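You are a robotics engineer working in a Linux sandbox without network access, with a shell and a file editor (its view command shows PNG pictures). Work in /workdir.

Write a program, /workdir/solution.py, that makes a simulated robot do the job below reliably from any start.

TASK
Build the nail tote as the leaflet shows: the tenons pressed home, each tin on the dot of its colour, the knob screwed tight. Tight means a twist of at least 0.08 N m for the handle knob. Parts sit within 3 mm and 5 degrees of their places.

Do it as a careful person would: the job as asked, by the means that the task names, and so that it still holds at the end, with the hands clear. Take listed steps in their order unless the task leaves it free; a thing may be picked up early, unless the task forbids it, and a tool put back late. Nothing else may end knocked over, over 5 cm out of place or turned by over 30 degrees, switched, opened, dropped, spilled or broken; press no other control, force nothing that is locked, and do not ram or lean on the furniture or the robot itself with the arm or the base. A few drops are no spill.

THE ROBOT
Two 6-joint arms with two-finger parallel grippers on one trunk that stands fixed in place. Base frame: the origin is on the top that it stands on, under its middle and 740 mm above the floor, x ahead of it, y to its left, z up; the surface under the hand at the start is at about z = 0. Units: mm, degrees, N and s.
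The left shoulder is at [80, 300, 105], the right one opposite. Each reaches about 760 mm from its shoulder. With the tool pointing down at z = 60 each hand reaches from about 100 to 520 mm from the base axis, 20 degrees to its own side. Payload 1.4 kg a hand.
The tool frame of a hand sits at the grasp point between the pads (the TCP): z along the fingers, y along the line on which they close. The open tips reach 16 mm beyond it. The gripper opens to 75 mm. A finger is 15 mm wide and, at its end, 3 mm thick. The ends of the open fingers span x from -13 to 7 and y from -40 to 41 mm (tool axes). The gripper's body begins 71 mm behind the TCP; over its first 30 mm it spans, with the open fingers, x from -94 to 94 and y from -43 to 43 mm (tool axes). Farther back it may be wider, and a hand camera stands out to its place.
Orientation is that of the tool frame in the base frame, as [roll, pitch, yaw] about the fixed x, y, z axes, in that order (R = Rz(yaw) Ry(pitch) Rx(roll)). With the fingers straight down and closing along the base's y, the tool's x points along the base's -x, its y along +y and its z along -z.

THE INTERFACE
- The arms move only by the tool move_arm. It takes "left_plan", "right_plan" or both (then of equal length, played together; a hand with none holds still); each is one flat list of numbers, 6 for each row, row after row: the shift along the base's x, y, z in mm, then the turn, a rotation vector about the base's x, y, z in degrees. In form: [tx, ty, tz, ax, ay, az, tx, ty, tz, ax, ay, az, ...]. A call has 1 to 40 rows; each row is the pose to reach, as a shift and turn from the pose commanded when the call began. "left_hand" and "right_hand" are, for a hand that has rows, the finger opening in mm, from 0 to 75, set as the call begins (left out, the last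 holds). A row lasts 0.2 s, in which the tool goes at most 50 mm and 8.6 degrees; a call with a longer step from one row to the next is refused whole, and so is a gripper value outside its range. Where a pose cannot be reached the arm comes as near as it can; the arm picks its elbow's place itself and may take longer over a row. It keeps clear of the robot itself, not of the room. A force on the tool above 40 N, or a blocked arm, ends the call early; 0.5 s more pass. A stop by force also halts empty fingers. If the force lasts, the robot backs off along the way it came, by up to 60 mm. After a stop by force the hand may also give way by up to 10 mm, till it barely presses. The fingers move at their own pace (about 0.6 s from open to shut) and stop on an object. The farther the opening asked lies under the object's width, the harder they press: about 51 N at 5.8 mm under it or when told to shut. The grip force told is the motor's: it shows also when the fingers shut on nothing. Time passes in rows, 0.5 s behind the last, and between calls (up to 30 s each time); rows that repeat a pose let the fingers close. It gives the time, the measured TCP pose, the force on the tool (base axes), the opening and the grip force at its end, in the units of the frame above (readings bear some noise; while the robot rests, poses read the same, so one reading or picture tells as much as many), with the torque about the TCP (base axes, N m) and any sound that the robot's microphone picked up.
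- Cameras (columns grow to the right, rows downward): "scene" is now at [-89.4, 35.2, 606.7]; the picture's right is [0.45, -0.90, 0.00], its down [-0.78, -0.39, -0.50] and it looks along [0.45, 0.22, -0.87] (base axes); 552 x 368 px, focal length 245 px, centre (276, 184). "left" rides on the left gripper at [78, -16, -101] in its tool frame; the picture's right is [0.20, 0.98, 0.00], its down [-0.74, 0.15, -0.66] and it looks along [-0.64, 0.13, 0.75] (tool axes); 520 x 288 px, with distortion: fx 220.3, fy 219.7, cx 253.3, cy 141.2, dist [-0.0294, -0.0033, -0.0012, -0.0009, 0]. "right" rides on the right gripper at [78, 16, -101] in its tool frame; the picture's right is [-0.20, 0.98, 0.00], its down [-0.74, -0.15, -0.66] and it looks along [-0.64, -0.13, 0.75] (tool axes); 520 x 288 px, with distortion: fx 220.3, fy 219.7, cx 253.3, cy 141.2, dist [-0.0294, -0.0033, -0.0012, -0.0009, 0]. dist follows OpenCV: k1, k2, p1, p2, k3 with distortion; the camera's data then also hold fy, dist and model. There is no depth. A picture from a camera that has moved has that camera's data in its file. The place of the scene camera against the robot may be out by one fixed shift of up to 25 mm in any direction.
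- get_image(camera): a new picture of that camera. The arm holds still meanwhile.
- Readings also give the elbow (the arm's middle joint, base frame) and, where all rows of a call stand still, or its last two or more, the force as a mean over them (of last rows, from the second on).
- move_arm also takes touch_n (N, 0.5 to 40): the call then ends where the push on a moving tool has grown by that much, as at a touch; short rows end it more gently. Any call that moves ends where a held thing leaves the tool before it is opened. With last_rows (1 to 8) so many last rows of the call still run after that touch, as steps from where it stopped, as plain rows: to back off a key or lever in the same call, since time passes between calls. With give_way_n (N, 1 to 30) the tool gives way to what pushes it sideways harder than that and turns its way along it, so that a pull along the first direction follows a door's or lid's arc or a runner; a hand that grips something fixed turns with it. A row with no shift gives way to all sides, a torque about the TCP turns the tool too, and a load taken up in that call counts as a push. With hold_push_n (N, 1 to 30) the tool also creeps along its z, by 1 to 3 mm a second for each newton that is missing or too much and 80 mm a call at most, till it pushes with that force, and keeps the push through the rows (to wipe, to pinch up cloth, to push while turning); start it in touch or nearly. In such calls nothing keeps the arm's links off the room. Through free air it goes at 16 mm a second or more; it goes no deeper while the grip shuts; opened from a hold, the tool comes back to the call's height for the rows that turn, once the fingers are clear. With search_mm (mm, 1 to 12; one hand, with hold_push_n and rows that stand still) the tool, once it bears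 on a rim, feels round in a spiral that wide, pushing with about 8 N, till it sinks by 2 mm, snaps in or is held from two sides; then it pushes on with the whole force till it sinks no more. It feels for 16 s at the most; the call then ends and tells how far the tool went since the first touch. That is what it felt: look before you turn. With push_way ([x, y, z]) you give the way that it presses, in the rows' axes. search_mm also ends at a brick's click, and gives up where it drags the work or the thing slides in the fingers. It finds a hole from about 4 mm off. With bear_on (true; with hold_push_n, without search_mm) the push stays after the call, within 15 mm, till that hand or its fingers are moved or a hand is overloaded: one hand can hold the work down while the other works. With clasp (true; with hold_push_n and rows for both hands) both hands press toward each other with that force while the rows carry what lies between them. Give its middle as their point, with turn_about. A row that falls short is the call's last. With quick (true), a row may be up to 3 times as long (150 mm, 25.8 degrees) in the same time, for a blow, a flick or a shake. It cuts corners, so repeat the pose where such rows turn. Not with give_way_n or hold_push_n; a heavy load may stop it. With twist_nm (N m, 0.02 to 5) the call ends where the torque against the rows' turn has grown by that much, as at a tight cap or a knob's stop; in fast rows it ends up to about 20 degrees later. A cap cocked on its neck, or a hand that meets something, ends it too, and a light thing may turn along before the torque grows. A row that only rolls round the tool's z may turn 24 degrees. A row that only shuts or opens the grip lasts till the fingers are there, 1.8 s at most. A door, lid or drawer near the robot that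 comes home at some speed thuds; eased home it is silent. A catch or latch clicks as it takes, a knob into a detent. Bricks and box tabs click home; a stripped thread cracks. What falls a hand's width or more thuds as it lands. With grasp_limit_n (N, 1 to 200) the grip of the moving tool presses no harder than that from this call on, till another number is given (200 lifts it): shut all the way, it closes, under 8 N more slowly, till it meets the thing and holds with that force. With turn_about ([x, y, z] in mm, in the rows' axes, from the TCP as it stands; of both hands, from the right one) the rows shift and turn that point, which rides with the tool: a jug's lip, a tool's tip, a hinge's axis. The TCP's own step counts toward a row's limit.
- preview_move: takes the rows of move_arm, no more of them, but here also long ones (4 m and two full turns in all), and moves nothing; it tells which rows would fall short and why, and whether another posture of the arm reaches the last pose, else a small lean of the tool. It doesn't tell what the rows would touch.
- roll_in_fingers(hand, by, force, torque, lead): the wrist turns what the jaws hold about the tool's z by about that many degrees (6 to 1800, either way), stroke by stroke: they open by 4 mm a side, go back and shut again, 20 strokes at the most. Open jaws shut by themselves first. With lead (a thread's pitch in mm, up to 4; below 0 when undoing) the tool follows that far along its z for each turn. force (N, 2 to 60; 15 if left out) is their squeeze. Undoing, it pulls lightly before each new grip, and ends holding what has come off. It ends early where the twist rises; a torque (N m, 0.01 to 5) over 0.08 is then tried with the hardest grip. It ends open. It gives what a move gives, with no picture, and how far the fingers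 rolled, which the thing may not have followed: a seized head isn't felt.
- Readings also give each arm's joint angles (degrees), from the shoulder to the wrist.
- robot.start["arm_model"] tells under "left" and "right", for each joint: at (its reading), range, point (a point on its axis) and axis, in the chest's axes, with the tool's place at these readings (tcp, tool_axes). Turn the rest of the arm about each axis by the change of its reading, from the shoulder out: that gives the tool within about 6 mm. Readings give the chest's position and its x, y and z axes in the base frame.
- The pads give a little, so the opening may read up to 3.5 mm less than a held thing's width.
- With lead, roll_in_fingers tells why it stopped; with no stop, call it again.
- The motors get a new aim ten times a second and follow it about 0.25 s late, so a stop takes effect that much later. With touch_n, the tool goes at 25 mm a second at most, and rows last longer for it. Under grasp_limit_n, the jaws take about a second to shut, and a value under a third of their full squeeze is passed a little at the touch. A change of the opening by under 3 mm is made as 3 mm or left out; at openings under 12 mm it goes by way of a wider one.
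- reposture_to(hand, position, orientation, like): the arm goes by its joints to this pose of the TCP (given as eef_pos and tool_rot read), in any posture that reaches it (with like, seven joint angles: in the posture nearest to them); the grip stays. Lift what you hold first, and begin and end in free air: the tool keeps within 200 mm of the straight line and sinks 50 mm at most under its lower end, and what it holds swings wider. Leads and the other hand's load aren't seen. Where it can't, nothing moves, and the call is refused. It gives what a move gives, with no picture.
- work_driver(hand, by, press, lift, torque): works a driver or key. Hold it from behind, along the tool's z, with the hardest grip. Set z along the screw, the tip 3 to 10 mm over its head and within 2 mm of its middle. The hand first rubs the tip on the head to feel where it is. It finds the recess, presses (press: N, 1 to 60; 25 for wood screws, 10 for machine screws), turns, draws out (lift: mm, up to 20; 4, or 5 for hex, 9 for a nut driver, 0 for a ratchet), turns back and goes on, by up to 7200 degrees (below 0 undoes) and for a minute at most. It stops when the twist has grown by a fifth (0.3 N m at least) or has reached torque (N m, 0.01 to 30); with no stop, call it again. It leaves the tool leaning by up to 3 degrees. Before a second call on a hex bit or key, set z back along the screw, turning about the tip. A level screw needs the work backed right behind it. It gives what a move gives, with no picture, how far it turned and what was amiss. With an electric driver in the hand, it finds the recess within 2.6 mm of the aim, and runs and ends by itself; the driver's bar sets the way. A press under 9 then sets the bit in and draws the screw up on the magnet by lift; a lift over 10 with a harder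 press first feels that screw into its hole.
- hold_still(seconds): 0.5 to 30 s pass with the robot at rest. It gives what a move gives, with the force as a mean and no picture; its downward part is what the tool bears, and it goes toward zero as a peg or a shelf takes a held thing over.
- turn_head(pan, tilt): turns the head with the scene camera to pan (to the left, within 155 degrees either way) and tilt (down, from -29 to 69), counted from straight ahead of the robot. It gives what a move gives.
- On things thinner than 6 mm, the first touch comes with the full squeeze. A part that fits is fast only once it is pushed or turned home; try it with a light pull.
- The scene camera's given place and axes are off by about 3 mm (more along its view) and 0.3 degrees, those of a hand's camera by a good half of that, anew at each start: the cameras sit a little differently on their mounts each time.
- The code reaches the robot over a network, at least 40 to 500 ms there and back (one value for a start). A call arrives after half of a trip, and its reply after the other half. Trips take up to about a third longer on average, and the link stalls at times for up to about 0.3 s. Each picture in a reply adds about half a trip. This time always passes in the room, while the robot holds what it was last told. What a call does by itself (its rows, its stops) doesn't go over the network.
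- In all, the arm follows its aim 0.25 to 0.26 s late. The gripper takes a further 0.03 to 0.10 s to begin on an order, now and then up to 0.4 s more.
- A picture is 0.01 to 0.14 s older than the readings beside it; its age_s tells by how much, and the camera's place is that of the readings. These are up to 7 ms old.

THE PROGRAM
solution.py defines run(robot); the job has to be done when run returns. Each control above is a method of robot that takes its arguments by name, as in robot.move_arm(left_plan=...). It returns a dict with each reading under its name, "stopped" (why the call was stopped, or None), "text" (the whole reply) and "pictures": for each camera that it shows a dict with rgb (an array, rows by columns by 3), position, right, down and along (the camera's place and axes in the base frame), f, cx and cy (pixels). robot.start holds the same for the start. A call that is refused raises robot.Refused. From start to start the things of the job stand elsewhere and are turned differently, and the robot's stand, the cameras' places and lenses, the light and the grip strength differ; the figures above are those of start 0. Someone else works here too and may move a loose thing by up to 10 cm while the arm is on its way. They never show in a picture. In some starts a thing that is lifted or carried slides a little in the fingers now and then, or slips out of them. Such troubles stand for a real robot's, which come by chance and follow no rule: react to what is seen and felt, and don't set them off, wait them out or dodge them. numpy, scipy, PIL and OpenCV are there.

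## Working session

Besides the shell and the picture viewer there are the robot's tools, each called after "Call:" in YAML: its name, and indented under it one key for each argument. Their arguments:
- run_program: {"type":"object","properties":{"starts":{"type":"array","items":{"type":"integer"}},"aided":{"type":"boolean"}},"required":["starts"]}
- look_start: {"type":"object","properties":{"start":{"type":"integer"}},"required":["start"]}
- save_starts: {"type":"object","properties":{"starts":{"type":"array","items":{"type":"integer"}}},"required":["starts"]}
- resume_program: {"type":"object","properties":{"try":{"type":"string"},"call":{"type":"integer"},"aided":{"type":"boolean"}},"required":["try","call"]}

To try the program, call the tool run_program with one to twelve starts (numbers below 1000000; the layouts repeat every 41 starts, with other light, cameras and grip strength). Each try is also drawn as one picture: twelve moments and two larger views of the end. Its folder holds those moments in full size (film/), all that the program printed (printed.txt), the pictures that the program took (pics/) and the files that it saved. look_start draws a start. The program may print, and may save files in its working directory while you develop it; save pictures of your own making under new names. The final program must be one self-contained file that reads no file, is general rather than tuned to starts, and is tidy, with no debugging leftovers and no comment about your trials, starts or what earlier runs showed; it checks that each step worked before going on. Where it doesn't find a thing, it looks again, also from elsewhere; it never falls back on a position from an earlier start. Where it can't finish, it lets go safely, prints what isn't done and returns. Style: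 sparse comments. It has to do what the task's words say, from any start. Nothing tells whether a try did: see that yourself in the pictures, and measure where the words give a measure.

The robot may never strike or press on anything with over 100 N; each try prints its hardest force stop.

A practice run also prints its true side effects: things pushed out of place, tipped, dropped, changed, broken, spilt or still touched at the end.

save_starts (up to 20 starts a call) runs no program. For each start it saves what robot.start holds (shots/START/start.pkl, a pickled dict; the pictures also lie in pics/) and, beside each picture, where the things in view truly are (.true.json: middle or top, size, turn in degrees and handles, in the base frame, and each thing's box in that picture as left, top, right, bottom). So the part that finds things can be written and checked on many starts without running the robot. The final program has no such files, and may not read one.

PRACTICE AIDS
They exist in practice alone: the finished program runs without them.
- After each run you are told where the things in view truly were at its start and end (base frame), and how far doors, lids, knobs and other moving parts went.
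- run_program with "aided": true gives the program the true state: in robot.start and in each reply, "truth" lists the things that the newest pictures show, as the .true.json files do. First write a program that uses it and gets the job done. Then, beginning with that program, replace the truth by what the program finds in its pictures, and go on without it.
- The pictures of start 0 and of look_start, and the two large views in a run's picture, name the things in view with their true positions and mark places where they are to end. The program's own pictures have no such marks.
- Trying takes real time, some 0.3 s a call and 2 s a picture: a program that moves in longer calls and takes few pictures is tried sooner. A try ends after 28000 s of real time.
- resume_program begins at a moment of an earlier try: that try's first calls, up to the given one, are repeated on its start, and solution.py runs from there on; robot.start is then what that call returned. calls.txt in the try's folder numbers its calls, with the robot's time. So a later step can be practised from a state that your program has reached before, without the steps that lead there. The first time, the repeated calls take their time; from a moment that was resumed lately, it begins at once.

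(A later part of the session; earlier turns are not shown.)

```bash
cd /workdir/dev; cat src/e_room.py src/f_rig.py
```

```text
# ---------------------------------------------------------------- keeping clear

PARKED = {side: pose(down(55 * s, 25), [170, 470 * s, 235]) for side, s in SIGN.items()}


def hand_balls(side, opening):
    """Balls (x, y, z, radius) that fill a hand, in its tool frame."""
    balls = []
    for z in (14.5, 9, 2, -6, -15, -26, -39, -53):
        r = np.interp(-z, [-16, 4, 16, 38, 60], [3, 6, 9, 18, 26]) / 2
        back = np.interp(-z, [-14, 20, 62], [-9, -37, -90])
        for x in np.linspace(back + r, 6.5 - r, 4):
            balls += [[x, s * (opening / 2 + r), z, r] for s in (-1, 1)]
    wide = max(43, opening / 2 + 14) - 8
    balls += [[x, y * wide, z, 8] for x in np.linspace(-86, 0, 5) for y in (-1, -0.5, 0, 0.5, 1) for z in (-71, -93)]
    balls += [[-44, 0, z, 31] for z in (-115, -140)]
    lens = np.array([80, -16 * SIGN[side], -104])
    balls += [[*((1 - t) * np.array([-15, 0, -116]) + t * lens - [0, 0, 6 * t]), 7] for t in np.linspace(0, 0.85, 7)]
    return np.array(balls + [[*lens, 20]], float)


class Room:
    """The free space around one arm and what it holds, with everything else as it stands now.

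    Things named in without are left out; the other arm, if named there, counts as parked.
    """

    MAST = np.array([[0, 0, 20, 62], [0, 0, 70, 58], [-5, 0, 140, 45], [-20, 0, 210, 40], [-35, 0, 280, 40],
                     [-50, 0, 350, 40], [-65, 0, 420, 40], [-80, 0, 500, 60], [-90, 0, 600, 90]], float)
    FAR, CRUISE = 40.0, 72.0

    def __init__(self, world, side, opening=None, without=(), loaded=True, berth=28):
        self.side, self.base = side, world.base(side)
        self.hand = hand_balls(side, world.opening[side] if opening is None else opening)
        load = world.load(side)
        if load and loaded:
            bulk = SHAPES[world.kind[load]].bulk
            self.hand = np.r_[self.hand, np.c_[apply(world.value[load], bulk), np.zeros(len(bulk))]]
        self.solids = []
        for name, solid, T in world.solids():
            if name != load and name not in without:
                corners = apply(T, solid.corners)
                self.solids.append((solid, inv(T), corners.min(0) - self.FAR, corners.max(0) + self.FAR))
        self.robot = np.r_[self.MAST, [[*arm_base(s)[:2], z, 45] for s in SIGN for z in (20, 70, 120)]]
        self.robot = np.r_[self.robot, self.arm_balls(world, OTHER[side], OTHER[side] in without) + [0, 0, 0, berth]]

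    @classmethod
    def arm_balls(cls, world, side, parked=False):
        hand = hand_balls(side, world.opening[side])
        q = ik(side, inv(world.base(side)) @ (PARKED[side] if parked else world.where(side)))
        return np.column_stack(cls.balls(side, world.base(side), np.r_[hand[hand[:, 3] > 10], hand[::3]], q))

    @staticmethod
    def balls(side, base, hand, q):
        T, (shoulder, elbow, wrist, knuckle) = links(side, q)
        limbs = [elbow + (shoulder - elbow) * t for t in (0, 0.25, 0.5)]
        limbs += [wrist + (elbow - wrist) * t for t in (0, 0.2, 0.4, 0.6, 0.8)] + [knuckle]
        points = np.concatenate([hand[:, :3] @ back_turn(T[..., :3, :3]) + T[..., None, :3, 3],
                                 np.stack(limbs, -2)], -2)
        return apply(base, points), np.r_[hand[:, 3], [45, 40, 40, 48, 40, 40, 40, 45, 65]]

    def gaps(self, q, fine=False):
        """For each set of true joint angles: the least gap to any thing, and to the table.

        With fine, gaps at the fingertips count for more, as these can be placed exactly.
        """
        points, radii = self.balls(self.side, self.base, self.hand, q)
        P, r = points.reshape(-1, 3), np.broadcast_to(radii, points.shape[:-1]).ravel()
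        gap = np.full(len(P), self.FAR)
        x, y, z = np.ascontiguousarray(P.T)
        for solid, back, low, high in self.solids:
            i = np.flatnonzero(z - r < high[2])
            i = i[(x[i] + r[i] > low[0]) & (x[i] - r[i] < high[0])]
            i = i[(y[i] + r[i] > low[1]) & (y[i] - r[i] < high[1])]
            if len(i):
                gap[i] = np.minimum(gap[i], solid.distance(apply(back, P[i])) - r[i])
        few = np.flatnonzero((np.arange(len(radii)) % 3 == 0) | (radii > 10))
        A, B = points[..., few, :], self.robot[:, :3]
        apart = np.sqrt(np.maximum((A * A).sum(-1)[..., None] + (B * B).sum(1) - 2 * A @ B.T, 0))
        apart = (apart - self.robot[:, 3] - radii[few, None]).min((-1, -2))
        gain = np.r_[np.interp(self.hand[:, 2], [-55, -10, 10], [1, 3, 4]), np.ones(9)] if fine else 1
        gap, height = gap.reshape(points.shape[:-1]) * gain, (points[..., 2] - radii) * gain
        return np.minimum(gap.min(-1), apart), height.min(-1)

    def spare(self, P):
        """How far these points are from all things."""
        gaps = [solid.distance(apply(back, P)) for solid, back, _, _ in self.solids]
        return np.min(gaps + [norm(P - ball[:3]) - ball[3] for ball in self.robot], 0)

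    def joints(self, T):
        return ik(self.side, inv(self.base) @ T)

    def ease(self, *stages):
        """How well the arm takes each run of tool poses: the least of its gaps in mm and its slack in like measure."""
        Q = self.joints(np.array(stages))
        ease = np.array(np.minimum(3 * slack(Q).min(0) - 3, self.FAR))
        for q in Q:
            if (ease > 0).any():
                gap, height = self.gaps(q[ease > 0], True)
                ease[ease > 0] = np.minimum(ease[ease > 0], np.minimum(gap, 2 * height))
        return ease

    def route(self, start, goal, margin=22.0):
        """A smooth path between two postures, bent away from whatever is near, and the gap it has to spare."""
        t = np.linspace(0, 1, 26)[:, None]
        t = t * t * (3 - 2 * t) * 0.4 + t * 0.6
        bends = np.c_[3 * t * (1 - t) ** 2, 3 * t * t * (1 - t)]
        straight, (end_gaps, end_heights) = start + (goal - start) * t, self.gaps(np.array([start, goal]))
        room = min(2.0, slack(start), slack(goal))

        def judge(pulls):
            Q = straight + bends @ pulls
            tools = fk(self.side, Q)[..., :3, 3]
            away = np.stack([norm(tools - tools[:, :1]), norm(tools - tools[:, -1:])], -1)
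            gap, height = self.gaps(Q)
            short = np.maximum(np.minimum((end_gaps + 0.2 * away).min(-1), margin) - gap,
                               (np.minimum((end_heights + 0.4 * away).min(-1), self.CRUISE) - height) / 2)
            short = np.maximum(short, 0) + 5 * np.maximum(room - slack(Q), 0)
            length = norm(np.diff(tools, axis=1)).sum(1) + 2 * norm(np.diff(Q, axis=1)).sum(1)
            return length + 12 * short.sum(1) + 60 * short.max(1), short.max(1), np.minimum(gap, height).min(1)

        random = np.random.default_rng(0)
        best = np.zeros((2, 6))
        cost, short, gap = (v[0] for v in judge(best[None]))
        for k in range(50):
            if short < 1 + k / 6:
                break
            size = np.array([22, 25, 22, 28, 18, 25]) * random.choice([0.15, 0.4, 1.0], (20, 1, 1))
            pulls = best * (k > 2) + size * (random.normal(size=(20, 2, 6)) + random.normal(size=(20, 1, 6)))
            results = judge(pulls)
            i = results[0].argmin()
            if results[0][i] < cost:
                best, (cost, short, gap) = pulls[i], (v[i] for v in results)
        return straight + bends @ best, gap - min(*end_gaps, *end_heights, 10)


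# ---------------------------------------------------------------- moving the arms

class Trouble(Exception):
    """A step did not work."""


class Blocked(Trouble):
    """An arm finds no free way."""


class Lost(Trouble):
    """A thing is not where it was thought to be."""

    def __init__(self, name):
        super().__init__(f"the {name} is not where it was")
        self.name = name


class Arm:
    """One arm's readings and its command. The joints stick: each trails its command by about BAND."""

    BAND = np.array([0.5, 1.25, 1.15, 0.9, 0.8, 0.85])
    STIFFNESS = np.array([80, 80, 80, 10, 10, 10]) * 1000 * np.radians(1) ** 2

    def __init__(self, side):
        self.side, self.command = side, None
        self.band, self.bias = self.BAND.copy(), np.zeros(6)

    def read(self, reply):
        roll, pitch, yaw = reply[self.side + "_tool_rot"]
        self.pose = pose(Rz(yaw) @ Ry(pitch) @ Rx(roll), reply[self.side + "_eef_pos"])
        self.q = ik(self.side, self.pose)
        self.opening = float(reply[self.side + "_gripper_width"])
        self.force = np.array(reply[self.side + "_ft_force"], float)
        if self.command is None:
            self.command = self.pose

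    @property
    def aim(self):
        return ik(self.side, self.command)

    def lead(self, path):
        """Joint commands that draw the joints along this path in spite of their friction."""
        at, aim, out = self.q.copy(), self.aim, []
        for q in path:
            moves = abs(q - at) > 0.1
            aim = np.where(moves, q + self.bias + self.band * np.sign(q - at), aim)
            at = np.where(moves, q, at)
            out.append(aim)
        return out

    def learn(self, way):
        """Adapts to the lag of the joints that have just been moving the given way."""
        miss = np.clip(self.aim - self.q - self.bias - self.band * way, -1, 1) * abs(way)
        self.bias += 0.15 * miss
        self.band = np.clip(self.band + 0.1 * miss * way, 0.5 * self.BAND, 1.6 * self.BAND)


class Rig:
    """The robot as the job uses it: poses are true ones, as far as the filter knows them."""

    def __init__(self, robot):
        self.robot, self.world = robot, World()
        self.arms = {side: Arm(side) for side in SIGN}
        self.take(robot.start)

    def take(self, reply):
        self.reply = reply
        for side, arm in self.arms.items():
            arm.read(reply)
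            self.world.arm_moved(side, arm.q, arm.aim - arm.q - arm.bias, arm.opening)
        return reply

    def view(self, camera, picture=None, masked=True):
        view = View(camera, picture or self.robot.get_image(camera=camera)["pictures"][camera])
        if camera in SIGN and camera not in self.world.mount:
            self.world.mount[camera] = inv(self.arms[camera].pose) @ view.read
        if masked:
            back = inv(self.world.eye(view))
            for side in SIGN:
                for hull in gripper_hulls(self.arms[side].opening):
                    view.mask(apply(back @ self.world.where(side), hull))
                if side != camera:
                    for ball in Room.arm_balls(self.world, side):
                        if ball[3] > 10:
                            view.mask(apply(back, ball[:3]) + np.c_[circle(ball[3], n=10), np.zeros(10)])
        return view

    def send(self, side, aims, opening=None, **options):
        """Plays joint commands as rows, 40 to a call. Returns the last reply."""
        arm, poses = self.arms[side], []
        last = arm.command
        for q in aims:
            T = fk(side, np.clip(q, LIMITS[:, 0] + 0.7, LIMITS[:, 1] - 0.7))
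            step = offset(inv(last) @ T)
            n = int(max(norm(step[:3]) / 46, norm(step[3:]) / 8)) + 1
            poses += [blend(last, T, (k + 1) / n) for k in range(n)]
            last = T
        for first in range(0, len(poses), 40):
            chunk, start = poses[first:first + 40], arm.command
            rows = [np.r_[T[:3, 3] - start[:3, 3], vrot(T[:3, :3] @ start[:3, :3].T)] for T in chunk]
            call = {side + "_plan": [float(v) for v in np.ravel(rows)], **options}
            if self.crowded(side, chunk[-1]):
                r = self.robot.preview_move(**{side + "_plan": call[side + "_plan"]})
                if "other arm" in r["text"]:
                    print("  !! preview", r["text"][:200])
                    raise Blocked("the arms would meet")
            if opening is not None:
                call[side + "_hand"] = float(opening)
            reply = self.robot.move_arm(**call)
            arm.command = None if reply["stopped"] else chunk[-1]
            self.take(reply)
            if "out of reach" in reply["text"]:
                self.anchor(side)
                raise Blocked(f"the {side} arm fell short")
            if reply["stopped"]:
                raise Trouble(reply["stopped"])
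        return self.reply

    def crowded(self, side, T):
        other = Room.arm_balls(self.world, OTHER[side])
        points, radii = Room.balls(side, self.world.base(side), hand_balls(side, 75), ik(side, T))
        return (norm(points[:, None] - other[:, :3]) - radii[:, None] - other[:, 3]).min() < 70

    def anchor(self, side):
        """Sets the arm's command afresh where it stands."""
        arm = self.arms[side]
        try:
            reply = self.robot.reposture_to(hand=side, position=list(self.reply[side + "_eef_pos"]),
                                            orientation=list(self.reply[side + "_tool_rot"]),
                                            like=list(self.reply[side + "_joint angles"]))
        except self.robot.Refused:
            return
        arm.command = arm.pose
        self.take(reply)

    def reading_for(self, side, T):
        arm, world = self.arms[side], self.world
        back = inv(world.base(side))
        q = arm.q + ik(side, back @ T) - ik(side, back @ world.where(side))
        return q - sag(side, q) + sag(side, arm.q)

    def follow(self, side, path, opening=None, **options):
        arm = self.arms[side]
        before = ([arm.q] + list(path))[max(0, len(path) - 3)]
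        reply = self.send(side, arm.lead(path), opening, **options)
        arm.learn(np.sign(path[-1] - before) * (abs(path[-1] - before) > 0.5))
        return reply

    @staticmethod
    def easing(rows):
        """Shares of the way, row by row, for a move that starts and ends gently."""
        n = int(np.ceil(rows)) + (2 if rows > 1 else 0)
        speed = np.minimum(np.minimum(np.arange(n) + 1, n - np.arange(n) - 0.5) / 2.2, 1)
        return np.cumsum(speed) / speed.sum()

    def line(self, side, T, pace=25.0, opening=None, **options):
        """Takes the tool to pose T; the hand, or what it holds, goes straight."""
        load = self.world.load(side)
        held = self.world.value[load] if load else np.eye(4)
        start = self.world.where(side)
        step = offset(inv(start) @ T)
        shares = self.easing(max(norm(step[:3]) / pace, norm(step[3:]) / (pace / 5), 0.1))
        path = [self.reading_for(side, blend(start @ held, T @ held, t) @ inv(held)) for t in shares]
        return self.follow(side, path, opening, **options)

    def go(self, side, T, opening=None, without=(), pace=36.0):
        """Takes the tool to pose T, round whatever is in the way."""
        width = max(opening or 0, self.arms[side].opening)
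        room, alone = Room(self.world, side, width, without), Room(self.world, side, width, (OTHER[side], *without))
        start, goal = room.joints(self.world.where(side)), room.joints(T)
        if slack(goal) < 0 or room.gaps(goal[None])[0] < min(alone.gaps(goal[None])[0], 12):
            raise Blocked(f"the {side} arm cannot stand there")
        path, spare = room.route(start, goal)
        if spare < -5:
            raise Blocked(f"the {side} arm finds no way")
        tools = fk(side, path)
        steps = np.array([offset(inv(a) @ b) for a, b in zip(tools, tools[1:])])
        rows = np.r_[0, np.cumsum(np.maximum(norm(steps[:, :3]), 5.5 * norm(steps[:, 3:])) / pace + 1e-4)]
        timed = np.array([np.interp(self.easing(rows[-1]) * rows[-1], rows, q) for q in path.T]).T
        self.follow(side, [self.reading_for(side, room.base @ fk(side, q)) for q in timed], opening)

    def lever(self, side, point):
        """The Jacobian for a point that rides with the tool."""
        arm = self.arms[side]
        J = jacobian(side, arm.q)
        J[:3] += np.radians(np.cross(J[3:].T, arm.pose[:3, :3] @ point)).T
        return J

    def press(self, side, force, point=(0, 0, 0), rows=4):
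        """Builds up a force at a point of the tool, by letting each joint's command run ahead."""
        arm = self.arms[side]
        lag = self.lever(side, point)[:3].T @ force / Arm.STIFFNESS
        goal = arm.q + arm.bias + lag + arm.band * np.tanh(lag)
        return self.send(side, [arm.aim + (goal - arm.aim) * min(1, (k + 1) / rows) for k in range(rows + 1)])

    def guide(self, side, poses, forces, point):
        """Takes the tool through poses, row by row, while a point of it pushes with the given forces."""
        J = self.lever(side, point)[:3]
        aims = self.arms[side].lead([self.reading_for(side, T) for T in poses])
        return self.send(side, [aim + J.T @ force / Arm.STIFFNESS for aim, force in zip(aims, forces)])

    def relax(self, side):
        arm = self.arms[side]
        self.send(side, [arm.aim + (arm.q + arm.bias - arm.aim) * t for t in (0.5, 1)])

    def miss(self, side, T, point=(0, 0, 0)):
        """How far a point of the tool, and the tool's turn, are from where they would be at pose T."""
        now = self.world.where(side)
        return np.r_[apply(T, point) - apply(now, point), vrot(T[:3, :3] @ now[:3, :3].T)]

    def settle(self, side, T, within=0.7, point=(0, 0, 0), weights=(1, 1, 0.4, 1, 1, 1), tries=5):
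        """Closes the last millimetre, with as few joints as will do."""
        arm, weights = self.arms[side], np.array(weights, float)
        for _ in range(tries):
            miss = self.miss(side, T, point) * weights
            if norm(miss) < within:
                return True
            J = self.lever(side, point) * weights[:, None]
            best = (np.inf, None)
            for free in itertools.product((False, True), repeat=6):
                free = np.array(free)
                step = np.zeros(6)
                step[free] = np.linalg.lstsq(J[:, free], miss, rcond=None)[0]
                cost = norm(J @ step - miss) ** 2 + (0.13 * norm(J.T[free])) @ (0.13 * norm(J.T[free]))
                best = min(best, (cost, step), key=lambda b: b[0])
            step, lag = best[1], arm.aim - arm.q - arm.bias
            way = np.sign(step)
            ahead = np.maximum(lag * way, arm.band) + abs(step) + World.PLAY * (1 - np.tanh(3 * lag * way))
            self.send(side, [np.where(step == 0, arm.aim, arm.q + arm.bias + way * ahead)] * 2)
        return norm(self.miss(side, T, point) * weights) < within

    def grip(self, side, opening, **options):
        self.send(side, [self.arms[side].aim] * 4, opening, **options)
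        return self.arms[side].opening
```

```bash
cd /workdir/dev; cat src/g_find.py src/h_hands.py
```

```text
# ---------------------------------------------------------------- finding things

# Red, green and blue as shares of the bare table's, which takes out the light's colour and strength.
PAINT = {"red": (1.12, 0.49, 0.57), "yellow": (1.33, 1.25, 0.52), "blue": (0.39, 0.67, 1.28),
         "orange": (1.31, 0.86, 0.54), "white": (1.39, 1.58, 1.98), "black": (0.37, 0.41, 0.54),
         "knob": (1.08, 0.52, 0.63), "green": (0.26, 0.42, 0.41), "wood": (1.15, 1.15, 1.15), "slot": (0.5, 0.5, 0.5)}


def shade(ratio):
    return np.log(ratio) @ np.array([[0.14, 1, 0.5], [0.14, -1, 0.5], [0.14, 0, -1]], np.float32)


class Survey:
    """A picture spread out on level planes over the table, as if seen from straight above."""

    STEP = 2.5
    GRID = np.stack(np.meshgrid(np.arange(-120, 720, STEP), np.arange(-480, 520, STEP), indexing="ij"), -1)

    def __init__(self, world, view):
        self.world, self.view, self.eye = world, view, world.eye(view)
        self.bare = 1.0
        colours, seen = self.level(0)
        middle = seen & (abs(self.GRID - [220, -30]) < [230, 300]).all(-1)
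        self.bare = np.median(colours[middle], 0) if middle.any() else np.full(3, 150, np.float32)

    def level(self, height):
        P = apply(inv(self.eye), np.dstack([self.GRID, np.full(self.GRID.shape[:2], height)]))
        uv = self.view.pixel(P)
        seen = (self.view.sample(self.view.free, uv) > 0) & (P[..., 2] > 30) & (norm(P) < 4 * (self.eye[2, 3] - height))
        return (self.view.sample(self.view.rgb, uv).astype(np.float32) + 8) / self.bare, seen

    @staticmethod
    def likeness(colours, name):
        """From 0 to 1: how like a paint each colour is, with or without gloss on it."""
        paints = [shade(PAINT[name] + gloss * np.array(PAINT["white"])) for gloss in (0, 0.07, 0.15, 0.24)]
        return np.exp(-np.min([np.square(shade(colours) - paint).sum(-1) for paint in paints], 0) / 0.07)

    def stencil(self, size, yaw, *patches):
        """A square of the plane with these outlines, turned by yaw, filled with their values."""
        n = int(size / 2 / self.STEP)
        image = np.zeros((2 * n + 1, 2 * n + 1, np.size(patches[0][1])), np.float32)
        for loop, value in patches:
            corners = (loop @ Rz(yaw)[:2, :2].T / self.STEP + n)[:, ::-1]
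            cv2.fillPoly(image, [np.round(corners * 16).astype(np.int32)], np.atleast_1d(value).tolist(), shift=4)
        return image

    def best(self, scores, yaws, height):
        k, *cell = np.unravel_index(np.argmax(scores), np.shape(scores))
        return pose(Rz(yaws[k]), [*self.GRID[tuple(cell)], height]), scores[k][tuple(cell)]

    def floor(self):
        """The best place for the floor's pattern of dots and slots, and how well it matches."""
        colours, seen = self.level(FLOOR_TOP)
        image = (shade(colours) * seen[..., None]).astype(np.float32)
        image = (image - cv2.GaussianBlur(image, (0, 0), 6)) * seen[..., None]
        marks = [(circle(11, *at), shade(PAINT[name])) for name, at in DOTS.items()]
        marks += [(slot, shade(PAINT["slot"])) for slot in SLOTS]
        yaws, scores = np.arange(-180, 180, 5), []
        for yaw in yaws:
            inside = self.stencil(260, yaw, (rectangle(225, 120), 1))
            pattern = cv2.GaussianBlur(self.stencil(260, yaw, *marks), (0, 0), 1.2)
            pattern = (pattern - cv2.GaussianBlur(pattern, (0, 0), 6)) * inside
            match = sum(cv2.filter2D(image[..., k], -1, pattern[..., k]) for k in range(3))
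            energy = cv2.filter2D(np.square(image).sum(-1), -1, inside)
            scores.append(match / np.sqrt((np.maximum(energy, 0) + 5) * np.square(pattern).sum()))
        return self.best(scores, yaws, FLOOR_TOP)

    def racks(self):
        """The best place for the two green sides in their rack, and how well it matches."""
        colours, seen = self.level(44)
        green = (self.likeness(colours, "green") * seen).astype(np.float32)
        yaws, scores = np.arange(-20, 21, 4), []
        for yaw in yaws:
            pattern = self.stencil(340, yaw, (rectangle(110, 270, 46), -1), (rectangle(76, 230, 46), 1))
            scores.append(cv2.filter2D(green, -1, pattern) / (pattern > 0).sum())
        return self.best(scores, yaws, 0)

    def shows(self, name):
        """Whether the top of a tin or of the knob has its colour where it is thought to be."""
        radius, height = (9, 16) if name == "knob" else (15, TIN_HEIGHT)
        top = np.c_[np.r_[circle(radius, n=12), circle(radius / 2, n=6)], np.full(18, height)]
        uv = self.view.pixel(apply(inv(self.eye) @ self.world.where(name), top))
        uv = uv[self.view.sample(self.view.free, uv) > 0]
        if len(uv): print("  shows", name, len(uv), self.likeness((self.view.sample(self.view.rgb, uv) + 8.0) / self.bare, name).mean().round(2))
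        return len(uv) < 4 or self.likeness((self.view.sample(self.view.rgb, uv) + 8.0) / self.bare, name).mean() > 0.2

    def round_thing(self, name):
        """The best place for a tin's lid or the knob: a disc of its colour, in the open, with an edge all round."""
        radius, height = (14, 12) if name == "knob" else (TIN_RADIUS, TIN_HEIGHT)
        colours, seen = self.level(height)
        disc = self.stencil(60, 0, (circle(radius - 5), 1))
        score = cv2.filter2D((self.likeness(colours, name) * seen).astype(np.float32), -1, disc / disc.sum())
        rim = []
        for way in circle(1, n=16):
            inner, outer = (np.roll(shade(colours), tuple(-np.round(way * r / self.STEP).astype(int)), (0, 1))
                            for r in (radius - 5, radius + 4))
            rim.append(np.minimum(norm(inner - outer) / 0.25, 1))
        score *= np.mean(rim, 0) ** 2
        solids = [(solid, inv(T)) for other, solid, T in self.world.solids() if other != name]
        while score.max() > 0.1:
            T, match = self.best([score], [0], 0)
            top = T[None, :3, 3] + [0, 0, height]
            if not any(solid.hides(apply(back, self.eye[:3, 3]), apply(back, top))[0]
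                       or solid.distance(apply(back, top * [1, 1, 0.5]))[0] < radius - 8 for solid, back in solids):
                return T, match
            score[norm(self.GRID - T[:2, 3]) < 10] = 0
        return np.eye(4), 0.0


# ---------------------------------------------------------------- looking, picking up and putting down

TIPS = (0, 0, 16)
STILL, HALF_TURNS, TURNS = (pose(Rz(np.arange(0, 360, step))) for step in (360, 180, 15))


def raised(T, height):
    return shift(0, 0, height) @ T


class Grasp:
    """A tool pose in a thing's frame, the room beside each finger on taking and leaving, and the rise that frees them."""

    def __init__(self, R, at, width, room, rise, cost=0.0):
        self.G, self.width, self.rise, self.cost = pose(R, at), width, rise, cost
        self.openings = tuple(min(width + 2 * gap, 75) for gap in room)

    def out(self, T, share=1.0):
        way = unit(UP - T[..., :3, 2])
        return pose(T[..., :3, :3], T[..., :3, 3] + way * share * self.rise / np.maximum(way[..., 2:], 0.7))


def round_grasps(kind, tilts=(0, 10, 20, 30, 42, -10, -20)):
    """Fingertips on the top of a tin or on the foot of the knob."""
    out = []
    for tilt in tilts:
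        R, sunk = down(0, tilt), 7 * np.cos(np.radians(tilt)) + 6 * abs(np.sin(np.radians(tilt)))
        at = UP * (sunk + (43.5 if kind == "tin" else 3)) - R @ [-1.5, 0, 9]
        out.append(Grasp(R, at, 40 if kind == "tin" else 28, (11, 4.5), 30, abs(tilt) / 15))
    return out


class Plan:
    """Which hand takes a thing how, and which of the thing's like poses it has at the pick and at the goal."""

    def __init__(self, score, side=None, grasp=None, turn_from=None, turn_to=None):
        self.score, self.side, self.grasp, self.turn_from, self.turn_to = score, side, grasp, turn_from, turn_to


class Hands:
    def __init__(self, robot):
        self.rig = Rig(robot)
        self.world = self.rig.world

    def look(self, camera, *loose):
        """Takes a picture and fits to it the tote, the racked and held things, and these loose ones."""
        world = self.world
        names = [name for name in world.kind if world.parent[name] or name in ("floor", *loose)]
        surprises = [name for name in names if world.parent[name] in (None, *SIGN)]
        self.view = self.rig.view(camera)
        return world.observe(self.view, names, surprises)

    def spot(self, view, names):
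        """Looks for these things anywhere in a picture. Returns those that it has not found."""
        world, survey, missing = self.world, Survey(self.world, view), []
        for name in names:
            if name == "floor":
                T, match = survey.floor()
                if match > 0.45:
                    world.put(name, T, [12, 12, 0.1, 0.1, 0.1, 3], kind=name)
            elif name == "racks":
                T, match = survey.racks()
                if match > 0.35:
                    world.put(name, T, [12, 12, 0.1, 0.05, 0.05, 3])
                    for part, place in RACKED.items():
                        world.put(part, place, [1, 0.7, 0.3, 1.5, 0.1, 0.4], name, part.split()[0])
            else:
                T, match = survey.round_thing(name)
                if match > 0.55:
                    world.put(name, T, [10, 10, 0.1, 0.1, 0.1, 0], kind="tin" if name in DOTS else name)
            if match <= {"floor": 0.45, "racks": 0.35}.get(name, 0.55):
                missing.append(name)
            else:
                r=world.observe(view, list(RACKED) if name == "racks" else [name])
        return missing

    def find(self, *names):
        """Finds things from the head, and then from the hands, with the arms out of the way."""
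        for side in SIGN:
            self.park(side)
        for pan in (15, -25, 50):
            self.rig.take(self.rig.robot.turn_head(pan=pan, tilt=60))
            names = self.spot(self.rig.view("scene"), names)
            if not names:
                return
        for side, x, y in [(side, x, y * s) for x, y in ((150, 100), (400, 100), (330, 300)) for side, s in SIGN.items()]:
            self.watch(side, [[x, y, 30]], -30 * SIGN[side], 30, 260)
            names = self.spot(self.rig.view(side), names)
            self.park(side)
            if not names:
                return
        raise Trouble("cannot find " + ", ".join(names))

    def park(self, side):
        if self.world.load(side):
            raise Blocked(f"the {side} hand is busy")
        if norm(self.rig.miss(side, PARKED[side])) > 30:
            self.rig.go(side, PARKED[side])

    def go(self, side, T, **options):
        try:
            self.rig.go(side, T, **options)
        except Blocked:
            self.park(OTHER[side])
            self.rig.go(side, T, **options)

    def make_way(self, side, T):
        """Parks the other arm if it would stand too near the tool pose T."""
        if self.rig.crowded(side, T):
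            self.park(OTHER[side])

    def viewpoint(self, side, keys, yaw, tilt, distance, berth):
        world = self.world
        room, mount = Room(world, side, 75, berth=berth), world.mount[side]
        ray = mount[:3, :3] @ unit(np.array([0, -0.3, 1]))
        balls, solids, best = Room.arm_balls(world, OTHER[side]), world.solids(), (np.inf, None)
        options = itertools.product(range(-90, 91, 15), range(-45, 31, 15), (1, 1.25, 1.55, 1.9))
        for cost, turn, lean, scale in sorted((abs(a) / 20 + abs(b) / 15 + 4 * (c - 1), a, b, c) for a, b, c in options):
            if cost > best[0]:
                break
            R = down(yaw + turn, tilt + lean)
            eye = keys.mean(0) - R @ ray * distance * scale
            T = pose(R, eye - R @ mount[:3, 3])
            if room.ease(T) > 14:
                way = unit(keys - eye)
                hidden = (norm(np.cross(way[:, None], balls[:, :3] - eye)) < balls[:, 3]).any(1)
                for _, solid, frame in solids:
                    hidden |= solid.hides(apply(inv(frame), eye), apply(inv(frame), keys - 12 * way))
                best = min(best, (cost + 10 * hidden.mean(), T), key=lambda b: b[0])
        return best[1]

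    def watch(self, side, keys, yaw, tilt=35, distance=200.0):
        """Brings a hand's camera to where it sees these points, as near to the given view as can be."""
        for berth in (28, 50, 80):
            T = self.viewpoint(side, np.array(keys, float), yaw, tilt, distance, berth)
            if T is not None:
                with contextlib.suppress(Blocked):
                    return self.rig.go(side, T, 75)

    def plan(self, name, grasps, turns_from, goal, turns_to, lift, sides=("right", "left")):
        """The best way to take a thing from where it is to the goal, lifting it by so much at both."""
        world, best = self.world, Plan(-np.inf)
        ends = list(zip((world.where(name) @ turns_from, goal @ turns_to), lift))
        for side in sides:
            rooms = {opening: Room(world, side, opening, (name, OTHER[side]), False)
                     for opening in {opening for grasp in grasps for opening in grasp.openings}}
            for grasp in sorted(grasps, key=lambda g: g.cost):
                cost, found = grasp.cost + sides.index(side), []
                for (poses, height), opening in zip(ends, grasp.openings):
                    if min([12] + [ease.max() for ease in found]) - cost > best.score:
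                        room, T = rooms[opening], poses @ grasp.G
                        ease = room.ease(T, grasp.out(T, 0.5), grasp.out(T), raised(T, height))
                        found.append(np.minimum(ease, 12) - abs(room.joints(T)[:, 5]) / 100)
                score = min(ease.max() for ease in found) - cost if len(found) == 2 else -np.inf
                if score > best.score:
                    best = Plan(score, side, grasp, turns_from[found[0].argmax()], turns_to[found[1].argmax()])
        return best

    def take(self, name, plan):
        """Brings the fingers round a thing, by sight, and shuts them."""
        world, rig, side, grasp = self.world, self.rig, plan.side, plan.grasp
        if plan.score < -3:
            raise Blocked(f"no hand can get at the {name}")

        def tool(share=0.0):
            return grasp.out(world.where(name) @ plan.turn_from @ grasp.G, share)

        self.go(side, tool(1.2), opening=grasp.openings[0])
        for _ in range(4):
            self.look(side, name)
            if name in PAINT and not Survey(world, self.view).shows(name):
                raise Lost(name)
            rig.line(side, tool(0.75), 8)
            self.look(side, name)
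            rig.settle(side, tool(0.75), 1.0, TIPS, (1, 1, 0.2, 0.5, 0.5, 0.5), 3)
            a = rig.miss(side, tool(), TIPS)
            rig.line(side, tool(), 8)
            b = rig.miss(side, tool(), TIPS)
            rig.settle(side, tool(), 1.5, TIPS, (1, 1, 1, 0.3, 0.3, 0.3), 2)
            print("  pick", name, side, a[:3], b[:3], rig.miss(side, tool(), TIPS)[:3])
            if rig.miss(side, tool(), TIPS)[2] > -4:
                break
            rig.line(side, tool(1.2), 10)
        else:
            raise Trouble(f"the fingers do not get round the {name}")
        if not -4 < rig.grip(side, 0) - grasp.width < 2.5:
            self.release(plan)
            raise Lost(name)
        error = offset(inv(world.where(side)) @ tool())
        world.put(name, nudge(error * [1, 0, 1, 0, 1, 0]) @ inv(grasp.G), np.zeros(6), side)
        world.doubt_in_hand(name, [0.8, 0.25, 0.8, 0.4, 0.8, 0.4])

    def pick(self, name, plan, lift):
        self.take(name, plan)
        self.rig.line(plan.side, raised(self.world.where(plan.side), lift), 14)

    def release(self, plan):
        rig, side = self.rig, plan.side
        rig.relax(side)
        rig.grip(side, plan.grasp.openings[1])
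        rig.line(side, plan.grasp.out(self.world.where(side)), 14)

    def put_down(self, name, plan, goal, lift):
        """Sets a held thing down on the table."""
        world, rig, side = self.world, self.rig, plan.side

        def tool(height):
            return raised(goal @ plan.turn_to, height) @ inv(world.value[name])

        self.go(side, tool(lift))
        self.look(side)
        rig.line(side, tool(5), 14)
        rig.line(side, tool(-2), 4)
        rig.relax(side)
        T = world.where(name)
        world.put(name, pose(Rz(heading(T[:, 0])), [*T[:2, 3], goal[2, 3]]), [2, 2, 0.1, 0.1, 0.1, 1])
        self.release(plan)
        self.look(side, name)

    def free_spots(self, name, reserved):
        """Places on the table for a tin or the knob, clear of all things and of the reserved floor pose."""
        room = Room(self.world, "left", without=(name, "right"))
        spots = np.array([[x, y, 10] for x in range(140, 381, 20) for y in range(-240, 241, 20)], float)
        spare = np.minimum(room.spare(spots), SHAPES["floor"].distance(apply(inv(reserved), spots)) - 10)
        cost = norm(spots[:, :2] - [210, -150]) - 3 * np.minimum(spare, 80)
        return [shift(*spots[k, :2], 0) for k in np.argsort(cost) if spare[k] > 50]

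    def move_aside(self, name, reserved, then=None):
        """Takes a tin or the knob to a free spot; with then, to one from which that finds a plan."""
        world, start = self.world, self.world.value[name]
        for spot in self.free_spots(name, reserved)[:60:3]:
            plan = self.plan(name, round_grasps(world.kind[name]), TURNS, spot, TURNS, (65, 65))
            world.value[name] = spot
            good = plan.score > 0 and (then is None or then().score > 0)
            world.value[name] = start
            if good:
                self.pick(name, plan, 65)
                return self.put_down(name, plan, spot, 65)
        raise Trouble(f"there is no way to move the {name}")
```

```bash
cd /workdir/dev; cat src/i_job.py src/j_handle.py
```

```text
# ---------------------------------------------------------------- the job

SEATS = {"cross 1": pose(Rz(90), [-CROSS_X, 0, 0]), "cross 2": pose(Rz(90), [CROSS_X, 0, 0]),
         "end 1": pose(Rz(90), [END_X, 0, 0]), "end 2": pose(Rz(90), [-END_X, 0, 0]),
         "long": np.eye(4), "side 1": shift(0, SIDE_Y, 0), "side 2": shift(0, -SIDE_Y, 0)}
MOUTH = {"cross": 12, "end": 12, "long": 40, "side": 40}
THICK = {"cross": 8, "end": 12, "long": 8, "side": 8}
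LOWEST = {"cross": 0, "end": 0, "long": 13, "side": 0}


def panel_grasps(kind):
    height, rise = {"cross": (35, 31), "end": (130, 48)}.get(kind, (39, 27))
    places = {"cross": (-20, 20, -40, 40, 46), "end": (0,), "long": (-50, -55, -60), "side": (-12, -6, 0, 8, -55, -70)}
    return [Grasp(down(0, tilt), [x, 0, height], THICK[kind], (6.5, 6.5), rise, abs(tilt) / 12 + abs(x) / 20)
            for x in places[kind] for tilt in (0, 8, 15, 22, 30, 40, -8, -15)]


class Job(Hands):
    def loose(self):
        return [name for name in (*DOTS, "knob") if self.world.parent[name] is None]

    def work_place(self):
        """A pose for the floor that both arms work well at, clear of the racks and of as many tins as can be."""
        world, floor = self.world, SHAPES["floor"]
        room = Room(world, "left", without=("right", "floor", *self.loose()))
        places = [pose(Rz(-90), [x, y, FLOOR_TOP]) for x in range(225, 271, 5) for y in range(45, 101, 5)]
        return min(places, key=lambda T: 30 * max(0, 22 - room.spare(apply(T, floor.bulk)).min())
                   + 25 * len(self.in_the_way(T)) + norm(T[:2, 3] - [250, 70]))

    def in_the_way(self, T):
        floor = SHAPES["floor"]
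        return [name for name in self.loose() if floor.distance(apply(inv(T), self.world.where(name)[:3, 3])) < 42]

    def set_floor(self):
        world, place = self.world, self.work_place()
        for name in self.in_the_way(place):
            self.move_aside(name, place)
        grasps = [Grasp(down(yaw, tilt), [0, 0, 7 + tilt / 8], 54, (2.5, 2.5), 20, tilt / 5)
                  for yaw in (90, 270) for tilt in (0, 10, 20)]
        plan = self.plan("floor", grasps, STILL, place, STILL, (75, 75))
        self.pick("floor", plan, 75)
        self.put_down("floor", plan, place, 75)

    def plan_tin(self, name):
        goal = self.world.where("floor") @ shift(*DOTS[name], 0)
        return self.plan(name, round_grasps("tin"), TURNS, goal, TURNS, (65, 68))

    def set_tin(self, name):
        world, rig = self.world, self.rig
        if self.plan_tin(name).score < 0:
            self.move_aside(name, world.where("floor"), lambda: self.plan_tin(name))
        plan = self.plan_tin(name)
        side, seat = plan.side, shift(*DOTS[name], 0) @ plan.turn_to
        print("  tin", side, round(plan.score, 1), plan.grasp.cost * 15)
        self.pick(name, plan, 65)
        self.go(side, self.tool_for(name, raised(seat, 68)))
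        self.look(side)
        foot = world.value[name][:3, 3]
        rig.settle(side, self.tool_for(name, raised(seat, 62)), 1.5, foot, (1, 1, 0.1, 0.5, 0.5, 0.1), 3)
        rig.line(side, self.tool_for(name, raised(seat, 6)), 10)
        for _ in range(3):
            self.look(side)
            foot = world.value[name][:3, 3]
            if rig.settle(side, self.tool_for(name, raised(seat, 4)), 0.9, foot, (1, 1, 0.2, 0.4, 0.4, 0.1), 3):
                break
        a = offset(inv(seat) @ self.in_tote(name))
        rig.line(side, self.tool_for(name, raised(seat, -1.5)), 4)
        rig.relax(side)
        b = offset(inv(seat) @ self.in_tote(name))
        world.put(name, shift(*self.in_tote(name)[:2, 3], 0), [1.5, 1.5, 0.1, 0.1, 0.1, 0], "floor")
        self.release(plan)
        self.look(side)
        print("  set", a, b, world.value[name][:2, 3] - DOTS[name])

    def plan_panel(self, name):
        kind = self.world.kind[name]
        goal = raised(self.world.where("floor") @ SEATS[name], LOWEST[kind])
        return self.plan(name, panel_grasps(kind), HALF_TURNS, goal, HALF_TURNS,
                         (30, MOUTH[kind] + 12 - LOWEST[kind]), ("left", "right"))

    def tool_for(self, name, T):
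        """The tool pose that brings a held thing to a pose in the tote's frame."""
        return self.world.where("floor") @ T @ inv(self.world.value[name])

    def in_tote(self, name):
        return inv(self.world.where("floor")) @ self.world.where(name)

    def look_both(self, side):
        self.look(side)
        self.look(OTHER[side])

    def fit_panel(self, name):
        world, rig = self.world, self.rig
        kind, plan = world.kind[name], self.plan_panel(name)
        side, seat, mouth = plan.side, SEATS[name] @ plan.turn_to, MOUTH[kind]
        self.pick(name, plan, 30)
        self.go(side, self.tool_for(name, raised(seat, mouth + 22) @ pose(Rz(35 * (kind == "long")))))
        keys = apply(world.where("floor") @ seat, [[x, 0, mouth - 8] for x in (-60, -30, 0, 30, 60)])
        self.watch(OTHER[side], keys, (75 if mouth < 20 else 45) * SIGN[side])
        world.unsettle(name, 1.0)
        self.look_both(side)
        if not (self.enter_tenon if mouth < 20 else self.enter_notches)(name, side, seat):
            raise Trouble(f"the {name} does not go in")
        world.put(name, seat, [0.2, 0.2, 0.8, 0.4, 0.4, 0.3], "floor")
        self.release(plan)
        world.unsettle("floor", 1.5)
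        self.look_both(side)

    def enter_tenon(self, name, side, seat):
        """Dips one corner of the tenon into the slot, pushes it into the slot's corner and rights the panel."""
        world, rig, half = self.world, self.rig, THICK[self.world.kind[name]] / 2
        room = Room(world, side, without=(name, "floor"), loaded=False)

        def tipped(signs, along, across, height, nod, lean):
            corner = np.array([30, half, -12]) * signs
            T = pose(Ry(nod * signs[0]) @ Rx(-lean * signs[1]), np.array([30 - along, half - across, height]) * signs)
            return self.tool_for(name, seat @ T @ shift(*-corner))

        inset = 1 + 0.45 * half
        stages = [(0, (4, inset, 4, 6, 8), (0, 0, 0)), (3, (4, inset, -0.8, 6, 8), (0, 0, -2)),
                  (3, (4, 0, -2, 6, 8), (0, 2.6, -2)), (4, (4, 0, -2.5, 6, 0), (0, 1, -1)),
                  (3, (0, 0, -3, 6, 0), (1.3, 0, -0.5)), (5, (0, 0, -8, 0, 0), (1.3, 0, -3)),
                  (3, (0, 0, -11, 0, 0), (0, 0, -4))]
        grip = inv(world.value[name])[0, 3]
        corners = sorted((-min(room.ease(tipped((a, b, 1), *stages[0][1])), 8) - a * grip / 30, (a, b, 1))
                         for a in (1, -1) for b in (1, -1))
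        corners = [signs for cost, signs in corners if cost < 0] or [corners[0][1]]
        for _, signs in zip(range(7), itertools.cycle(corners)):
            corner = np.array([30, half, -12]) * signs
            rig.line(side, tipped(signs, 4, inset, 7, 6, 8), 12)
            self.look_both(side)
            tip = apply(world.value[name], corner)
            rig.settle(side, tipped(signs, *stages[0][1]), 1.3, tip, (0.7, 0.7, 0.5, 0.5, 0.5, 1), 3)
            axes, log = (world.where("floor") @ seat)[:3, :3] * signs, []
            for k, ((_, a, push_a), (rows, b, push_b)) in enumerate(zip(stages, stages[1:])):
                shares = (np.arange(rows) + 1)[:, None] / rows
                rig.guide(side, [tipped(signs, *v) for v in a + shares * np.subtract(b, a)],
                          (push_a + shares * np.subtract(push_b, push_a)) @ axes.T, tip)
                depth = -apply(self.in_tote(name), corner)[2]
                log.append(depth)
                if k == 2 and depth < 1.0:
                    break
            rig.relax(side)
            print("  tenon", signs, np.array(log), offset(inv(seat) @ self.in_tote(name)))
            if self.in_tote(name)[2, 3] < 5.5:
                return True
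            rig.line(side, raised(world.where(side), 8 + max(depth, 0)), 8)
            world.unsettle("floor", 1.5)
            world.unsettle(name, 1.0)
        return False

    def enter_notches(self, name, side, seat):
        """Lowers a board into its notches; where it is held up, it is set right again and wriggled."""
        world, rig, lowest = self.world, self.rig, LOWEST[self.world.kind[name]]
        hover = 44
        for attempt in range(7):
            rig.line(side, self.tool_for(name, raised(seat, hover)), 10)
            self.look_both(side)
            middle = world.value[name][:3, 3]
            rig.settle(side, self.tool_for(name, raised(seat, hover)), 0.8, middle, (1, 1, 0.2, 0.5, 0.5, 1.5), 4)
            log = [offset(inv(seat) @ self.in_tote(name))]
            for goal in (33, 13, -2):
                if max(goal, lowest - 2) < hover - 4:
                    rig.line(side, self.tool_for(name, raised(seat, max(goal, lowest - 2))), 6)
                    if self.in_tote(name)[2, 3] > max(goal, lowest - 2) + 4:
                        break
            height = self.in_tote(name)[2, 3]
            print("  notch", log[0], offset(inv(seat) @ self.in_tote(name)))
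            if height < lowest + 3.5:
                return True
            hover = height + 4
            world.unsettle("floor", 0.7)
            world.unsettle(name, 1.0)
        return False

    def press_home(self, name):
        """Presses on the middle of a panel's top edge until its tenon snaps."""
        world, rig, tall = self.world, self.rig, self.world.kind[name] == "end"
        opening = 6 if tall else 24
        grasps = [Grasp(down(yaw, tilt), UP * (154 if tall else 40) - 16 * down(yaw, tilt)[:, 2], opening, (0, 0),
                        14, tilt / 10) for yaw in (range(0, 360, 15) if tall else (90, 270)) for tilt in (0, 10, 20, 30)]
        plan = self.plan(name, grasps, STILL, world.where(name), STILL, (14, 14), ("left", "right"))
        side = plan.side
        self.go(side, raised(world.where(name) @ plan.grasp.G, 15), opening=opening)
        self.look(side)
        T = world.where(name) @ plan.grasp.G
        rig.settle(side, raised(T, 15), 1.2, (0, 0, 16), tries=3)
        rig.line(side, raised(T, -3), 8)
        for force in (12, 17, 22, 27):
            snapped = "snap" in rig.press(side, -force * UP, (0, 0, 16), 3)["text"]
            if snapped:
                break
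        rig.relax(side)
        rig.line(side, raised(T, 15), 12)
        print("  press", name, force, snapped)
        return snapped


# ---------------------------------------------------------------- the handle

ROD_TIP, STUD_TIP, ROD_HALFWAY, ROD_HOME = 103.0, 113.0, -84.0, 1.0
LEANS = pose(Rx(np.arange(-36, 37, 12)))


def rod_grasps(*places):
    """Fingers across the rod, at places given as (x, yaw), the best first."""
    return [Grasp(down(yaw, tilt), [x, 0, 0] - down(yaw, tilt) @ [-1.5, 0, 6], 16, (8, 8), 28, 2 * k + abs(tilt) / 15)
            for k, (x, yaw) in enumerate(places) for tilt in (0, 10, 20, 30, -10)]


class Handle(Job):
    def rod_at(self, plan, tip, roll=0.0):
        """The tool pose that holds the rod level with the end of its shaft at this point of the tote."""
        return self.tool_for("rod", pose(Rx(roll), tip) @ shift(-ROD_TIP, 0, 0) @ plan.turn_to)

    def rod_tip(self):
        return apply(self.in_tote("rod"), [ROD_TIP, 0, 0])

    def feed_rod(self, plan, x, pace=8):
        self.rig.line(plan.side, self.rod_at(plan, [x, 0, ROD_Z]), pace)
        self.world.doubt("floor", [2, 0.7, 0, 0, 0, 0.3])
        self.world.unsettle("rod", 0.7)
        self.look_both(plan.side)
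        return self.rod_tip()[0]

    def wriggle_rod(self, plan, face):
        """Leans the rod's end lightly on the rim of the hole, and circles and rolls it until it slips in."""
        rig, side, aim = self.rig, plan.side, np.array([face + 4, 0, ROD_Z])
        tip, push = apply(self.world.value["rod"], [ROD_TIP, 0, 0]), 1.5 * self.world.where("floor")[:3, 0]
        rig.settle(side, self.rod_at(plan, aim - [7, 0, 0]), 0.8, tip, (1, 0.25, 1, 0.4, 0.4, 0.4), 3)
        log = [self.rod_tip() - [face, 0, ROD_Z]]
        shares = (0.25, 0.5, 0.75, 1)
        rig.guide(side, [self.rod_at(plan, aim - [7 * (1 - t), 0, 0]) for t in shares], np.outer(shares, push), tip)
        for turns in np.arange(1, 31).reshape(3, 10) / 10:
            log.append(self.rod_tip() - [face, 0, ROD_Z])
            if self.rod_tip()[0] > face + 5.5:
                break
            poses = [self.rod_at(plan, aim + Rx(360 * t)[1] * 1.7 * t, 9 * np.sin(2 * np.pi * t)) for t in turns]
            rig.guide(side, poses, [push] * 10, tip)
        print("  wriggle", *log, self.rod_tip() - [face, 0, ROD_Z])

    def thread_rod(self, plan, face, stop):
        """Feeds the held rod through the hole that opens at x = face, until its middle is at stop."""
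        side = plan.side
        self.feed_rod(plan, self.rod_tip()[0])
        self.make_way(side, self.rod_at(plan, [face - 20, 0, ROD_Z]))
        self.feed_rod(plan, face - 20)
        self.watch(OTHER[side], apply(self.world.where("floor"), [[face - k, 0, ROD_Z] for k in (15, 30, 60)]),
                   30 * SIGN[side], 40, 170)
        self.look_both(side)
        for attempt in range(9):
            for depth in (-14, -4)[attempt % 3 > 0:]:
                self.feed_rod(plan, face + depth)
            self.wriggle_rod(plan, face)
            if self.rod_tip()[0] > face + 3.5 and self.feed_rod(plan, face + 13, 4) > face + 8:
                break
        else:
            raise Trouble("the rod does not go through its hole")
        self.make_way(side, self.rod_at(plan, [stop + ROD_TIP, 0, ROD_Z]))
        self.rig.line(side, self.rod_at(plan, [stop + ROD_TIP, 0, ROD_Z]), 10)
        print("  rod", offset(self.in_tote("rod")))

    def start_rod(self):
        world = self.world
        goal = world.where("floor") @ shift(ROD_HALFWAY, 0, ROD_Z)
        plan = self.plan("rod", rod_grasps((-36, 180), (-25, 180), (-90, 0)), LEANS, goal, LEANS, (40, 0), ("left",))
        print("  plan", plan.score, offset(plan.grasp.G), offset(plan.turn_from), offset(plan.turn_to))
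        self.pick("rod", plan, 40)
        self.go(plan.side, self.rod_at(plan, [-END_X - 36, 0, ROD_Z]))
        self.thread_rod(plan, -END_X - 6, ROD_HALFWAY)
        world.put("rod", pose(Ry(2), [self.in_tote("rod")[0, 3], 0, ROD_Z]), [2, 1, 1, 0, 2.5, 2], "floor")
        self.release(plan)

    def finish_rod(self):
        world = self.world
        goal = world.where("floor") @ shift(ROD_HOME, 0, ROD_Z)
        plan = self.plan("rod", rod_grasps((30, 0), (30, 180), (15, 0)), LEANS, goal, LEANS, (0, 0), ("left",))
        print("  plan", plan.score, offset(plan.grasp.G), offset(plan.turn_from), offset(plan.turn_to))
        self.take("rod", plan)
        self.thread_rod(plan, END_X - 6, ROD_HOME + 2)
        world.put("rod", shift(self.in_tote("rod")[0, 3], 0, ROD_Z - 0.4), [2, 0.3, 0.2, 0, 0.1, 0.1], "floor")
        self.release(plan)

    def knob_at(self, gap, roll):
        """The right tool's pose with the knob's flat face this far from the rod's shoulder."""
        R = Ry(-90) @ Rz(roll + 180)
        middle = pose(R, [self.rod_tip()[0] + gap, 0, ROD_Z - 0.3])
        face = self.world.value["knob"][:3, 3] if self.world.parent["knob"] == "right" else self.knob_face
        return self.world.where("floor") @ middle @ shift(*-face)

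    def hold_rod(self):
        """The left hand keeps the rod from turning, and its head against the end."""
        world = self.world
        plan = self.plan("rod", rod_grasps((-62, 0), (-48, 180)), LEANS[2:5], world.where("rod"), STILL, (0, 0), ("left",))
        print("  plan", plan.score, offset(plan.grasp.G), offset(plan.turn_from), offset(plan.turn_to))
        self.take("rod", plan)
        self.rig.press("left", 2.5 * world.where("floor")[:3, 0])
        return plan
```

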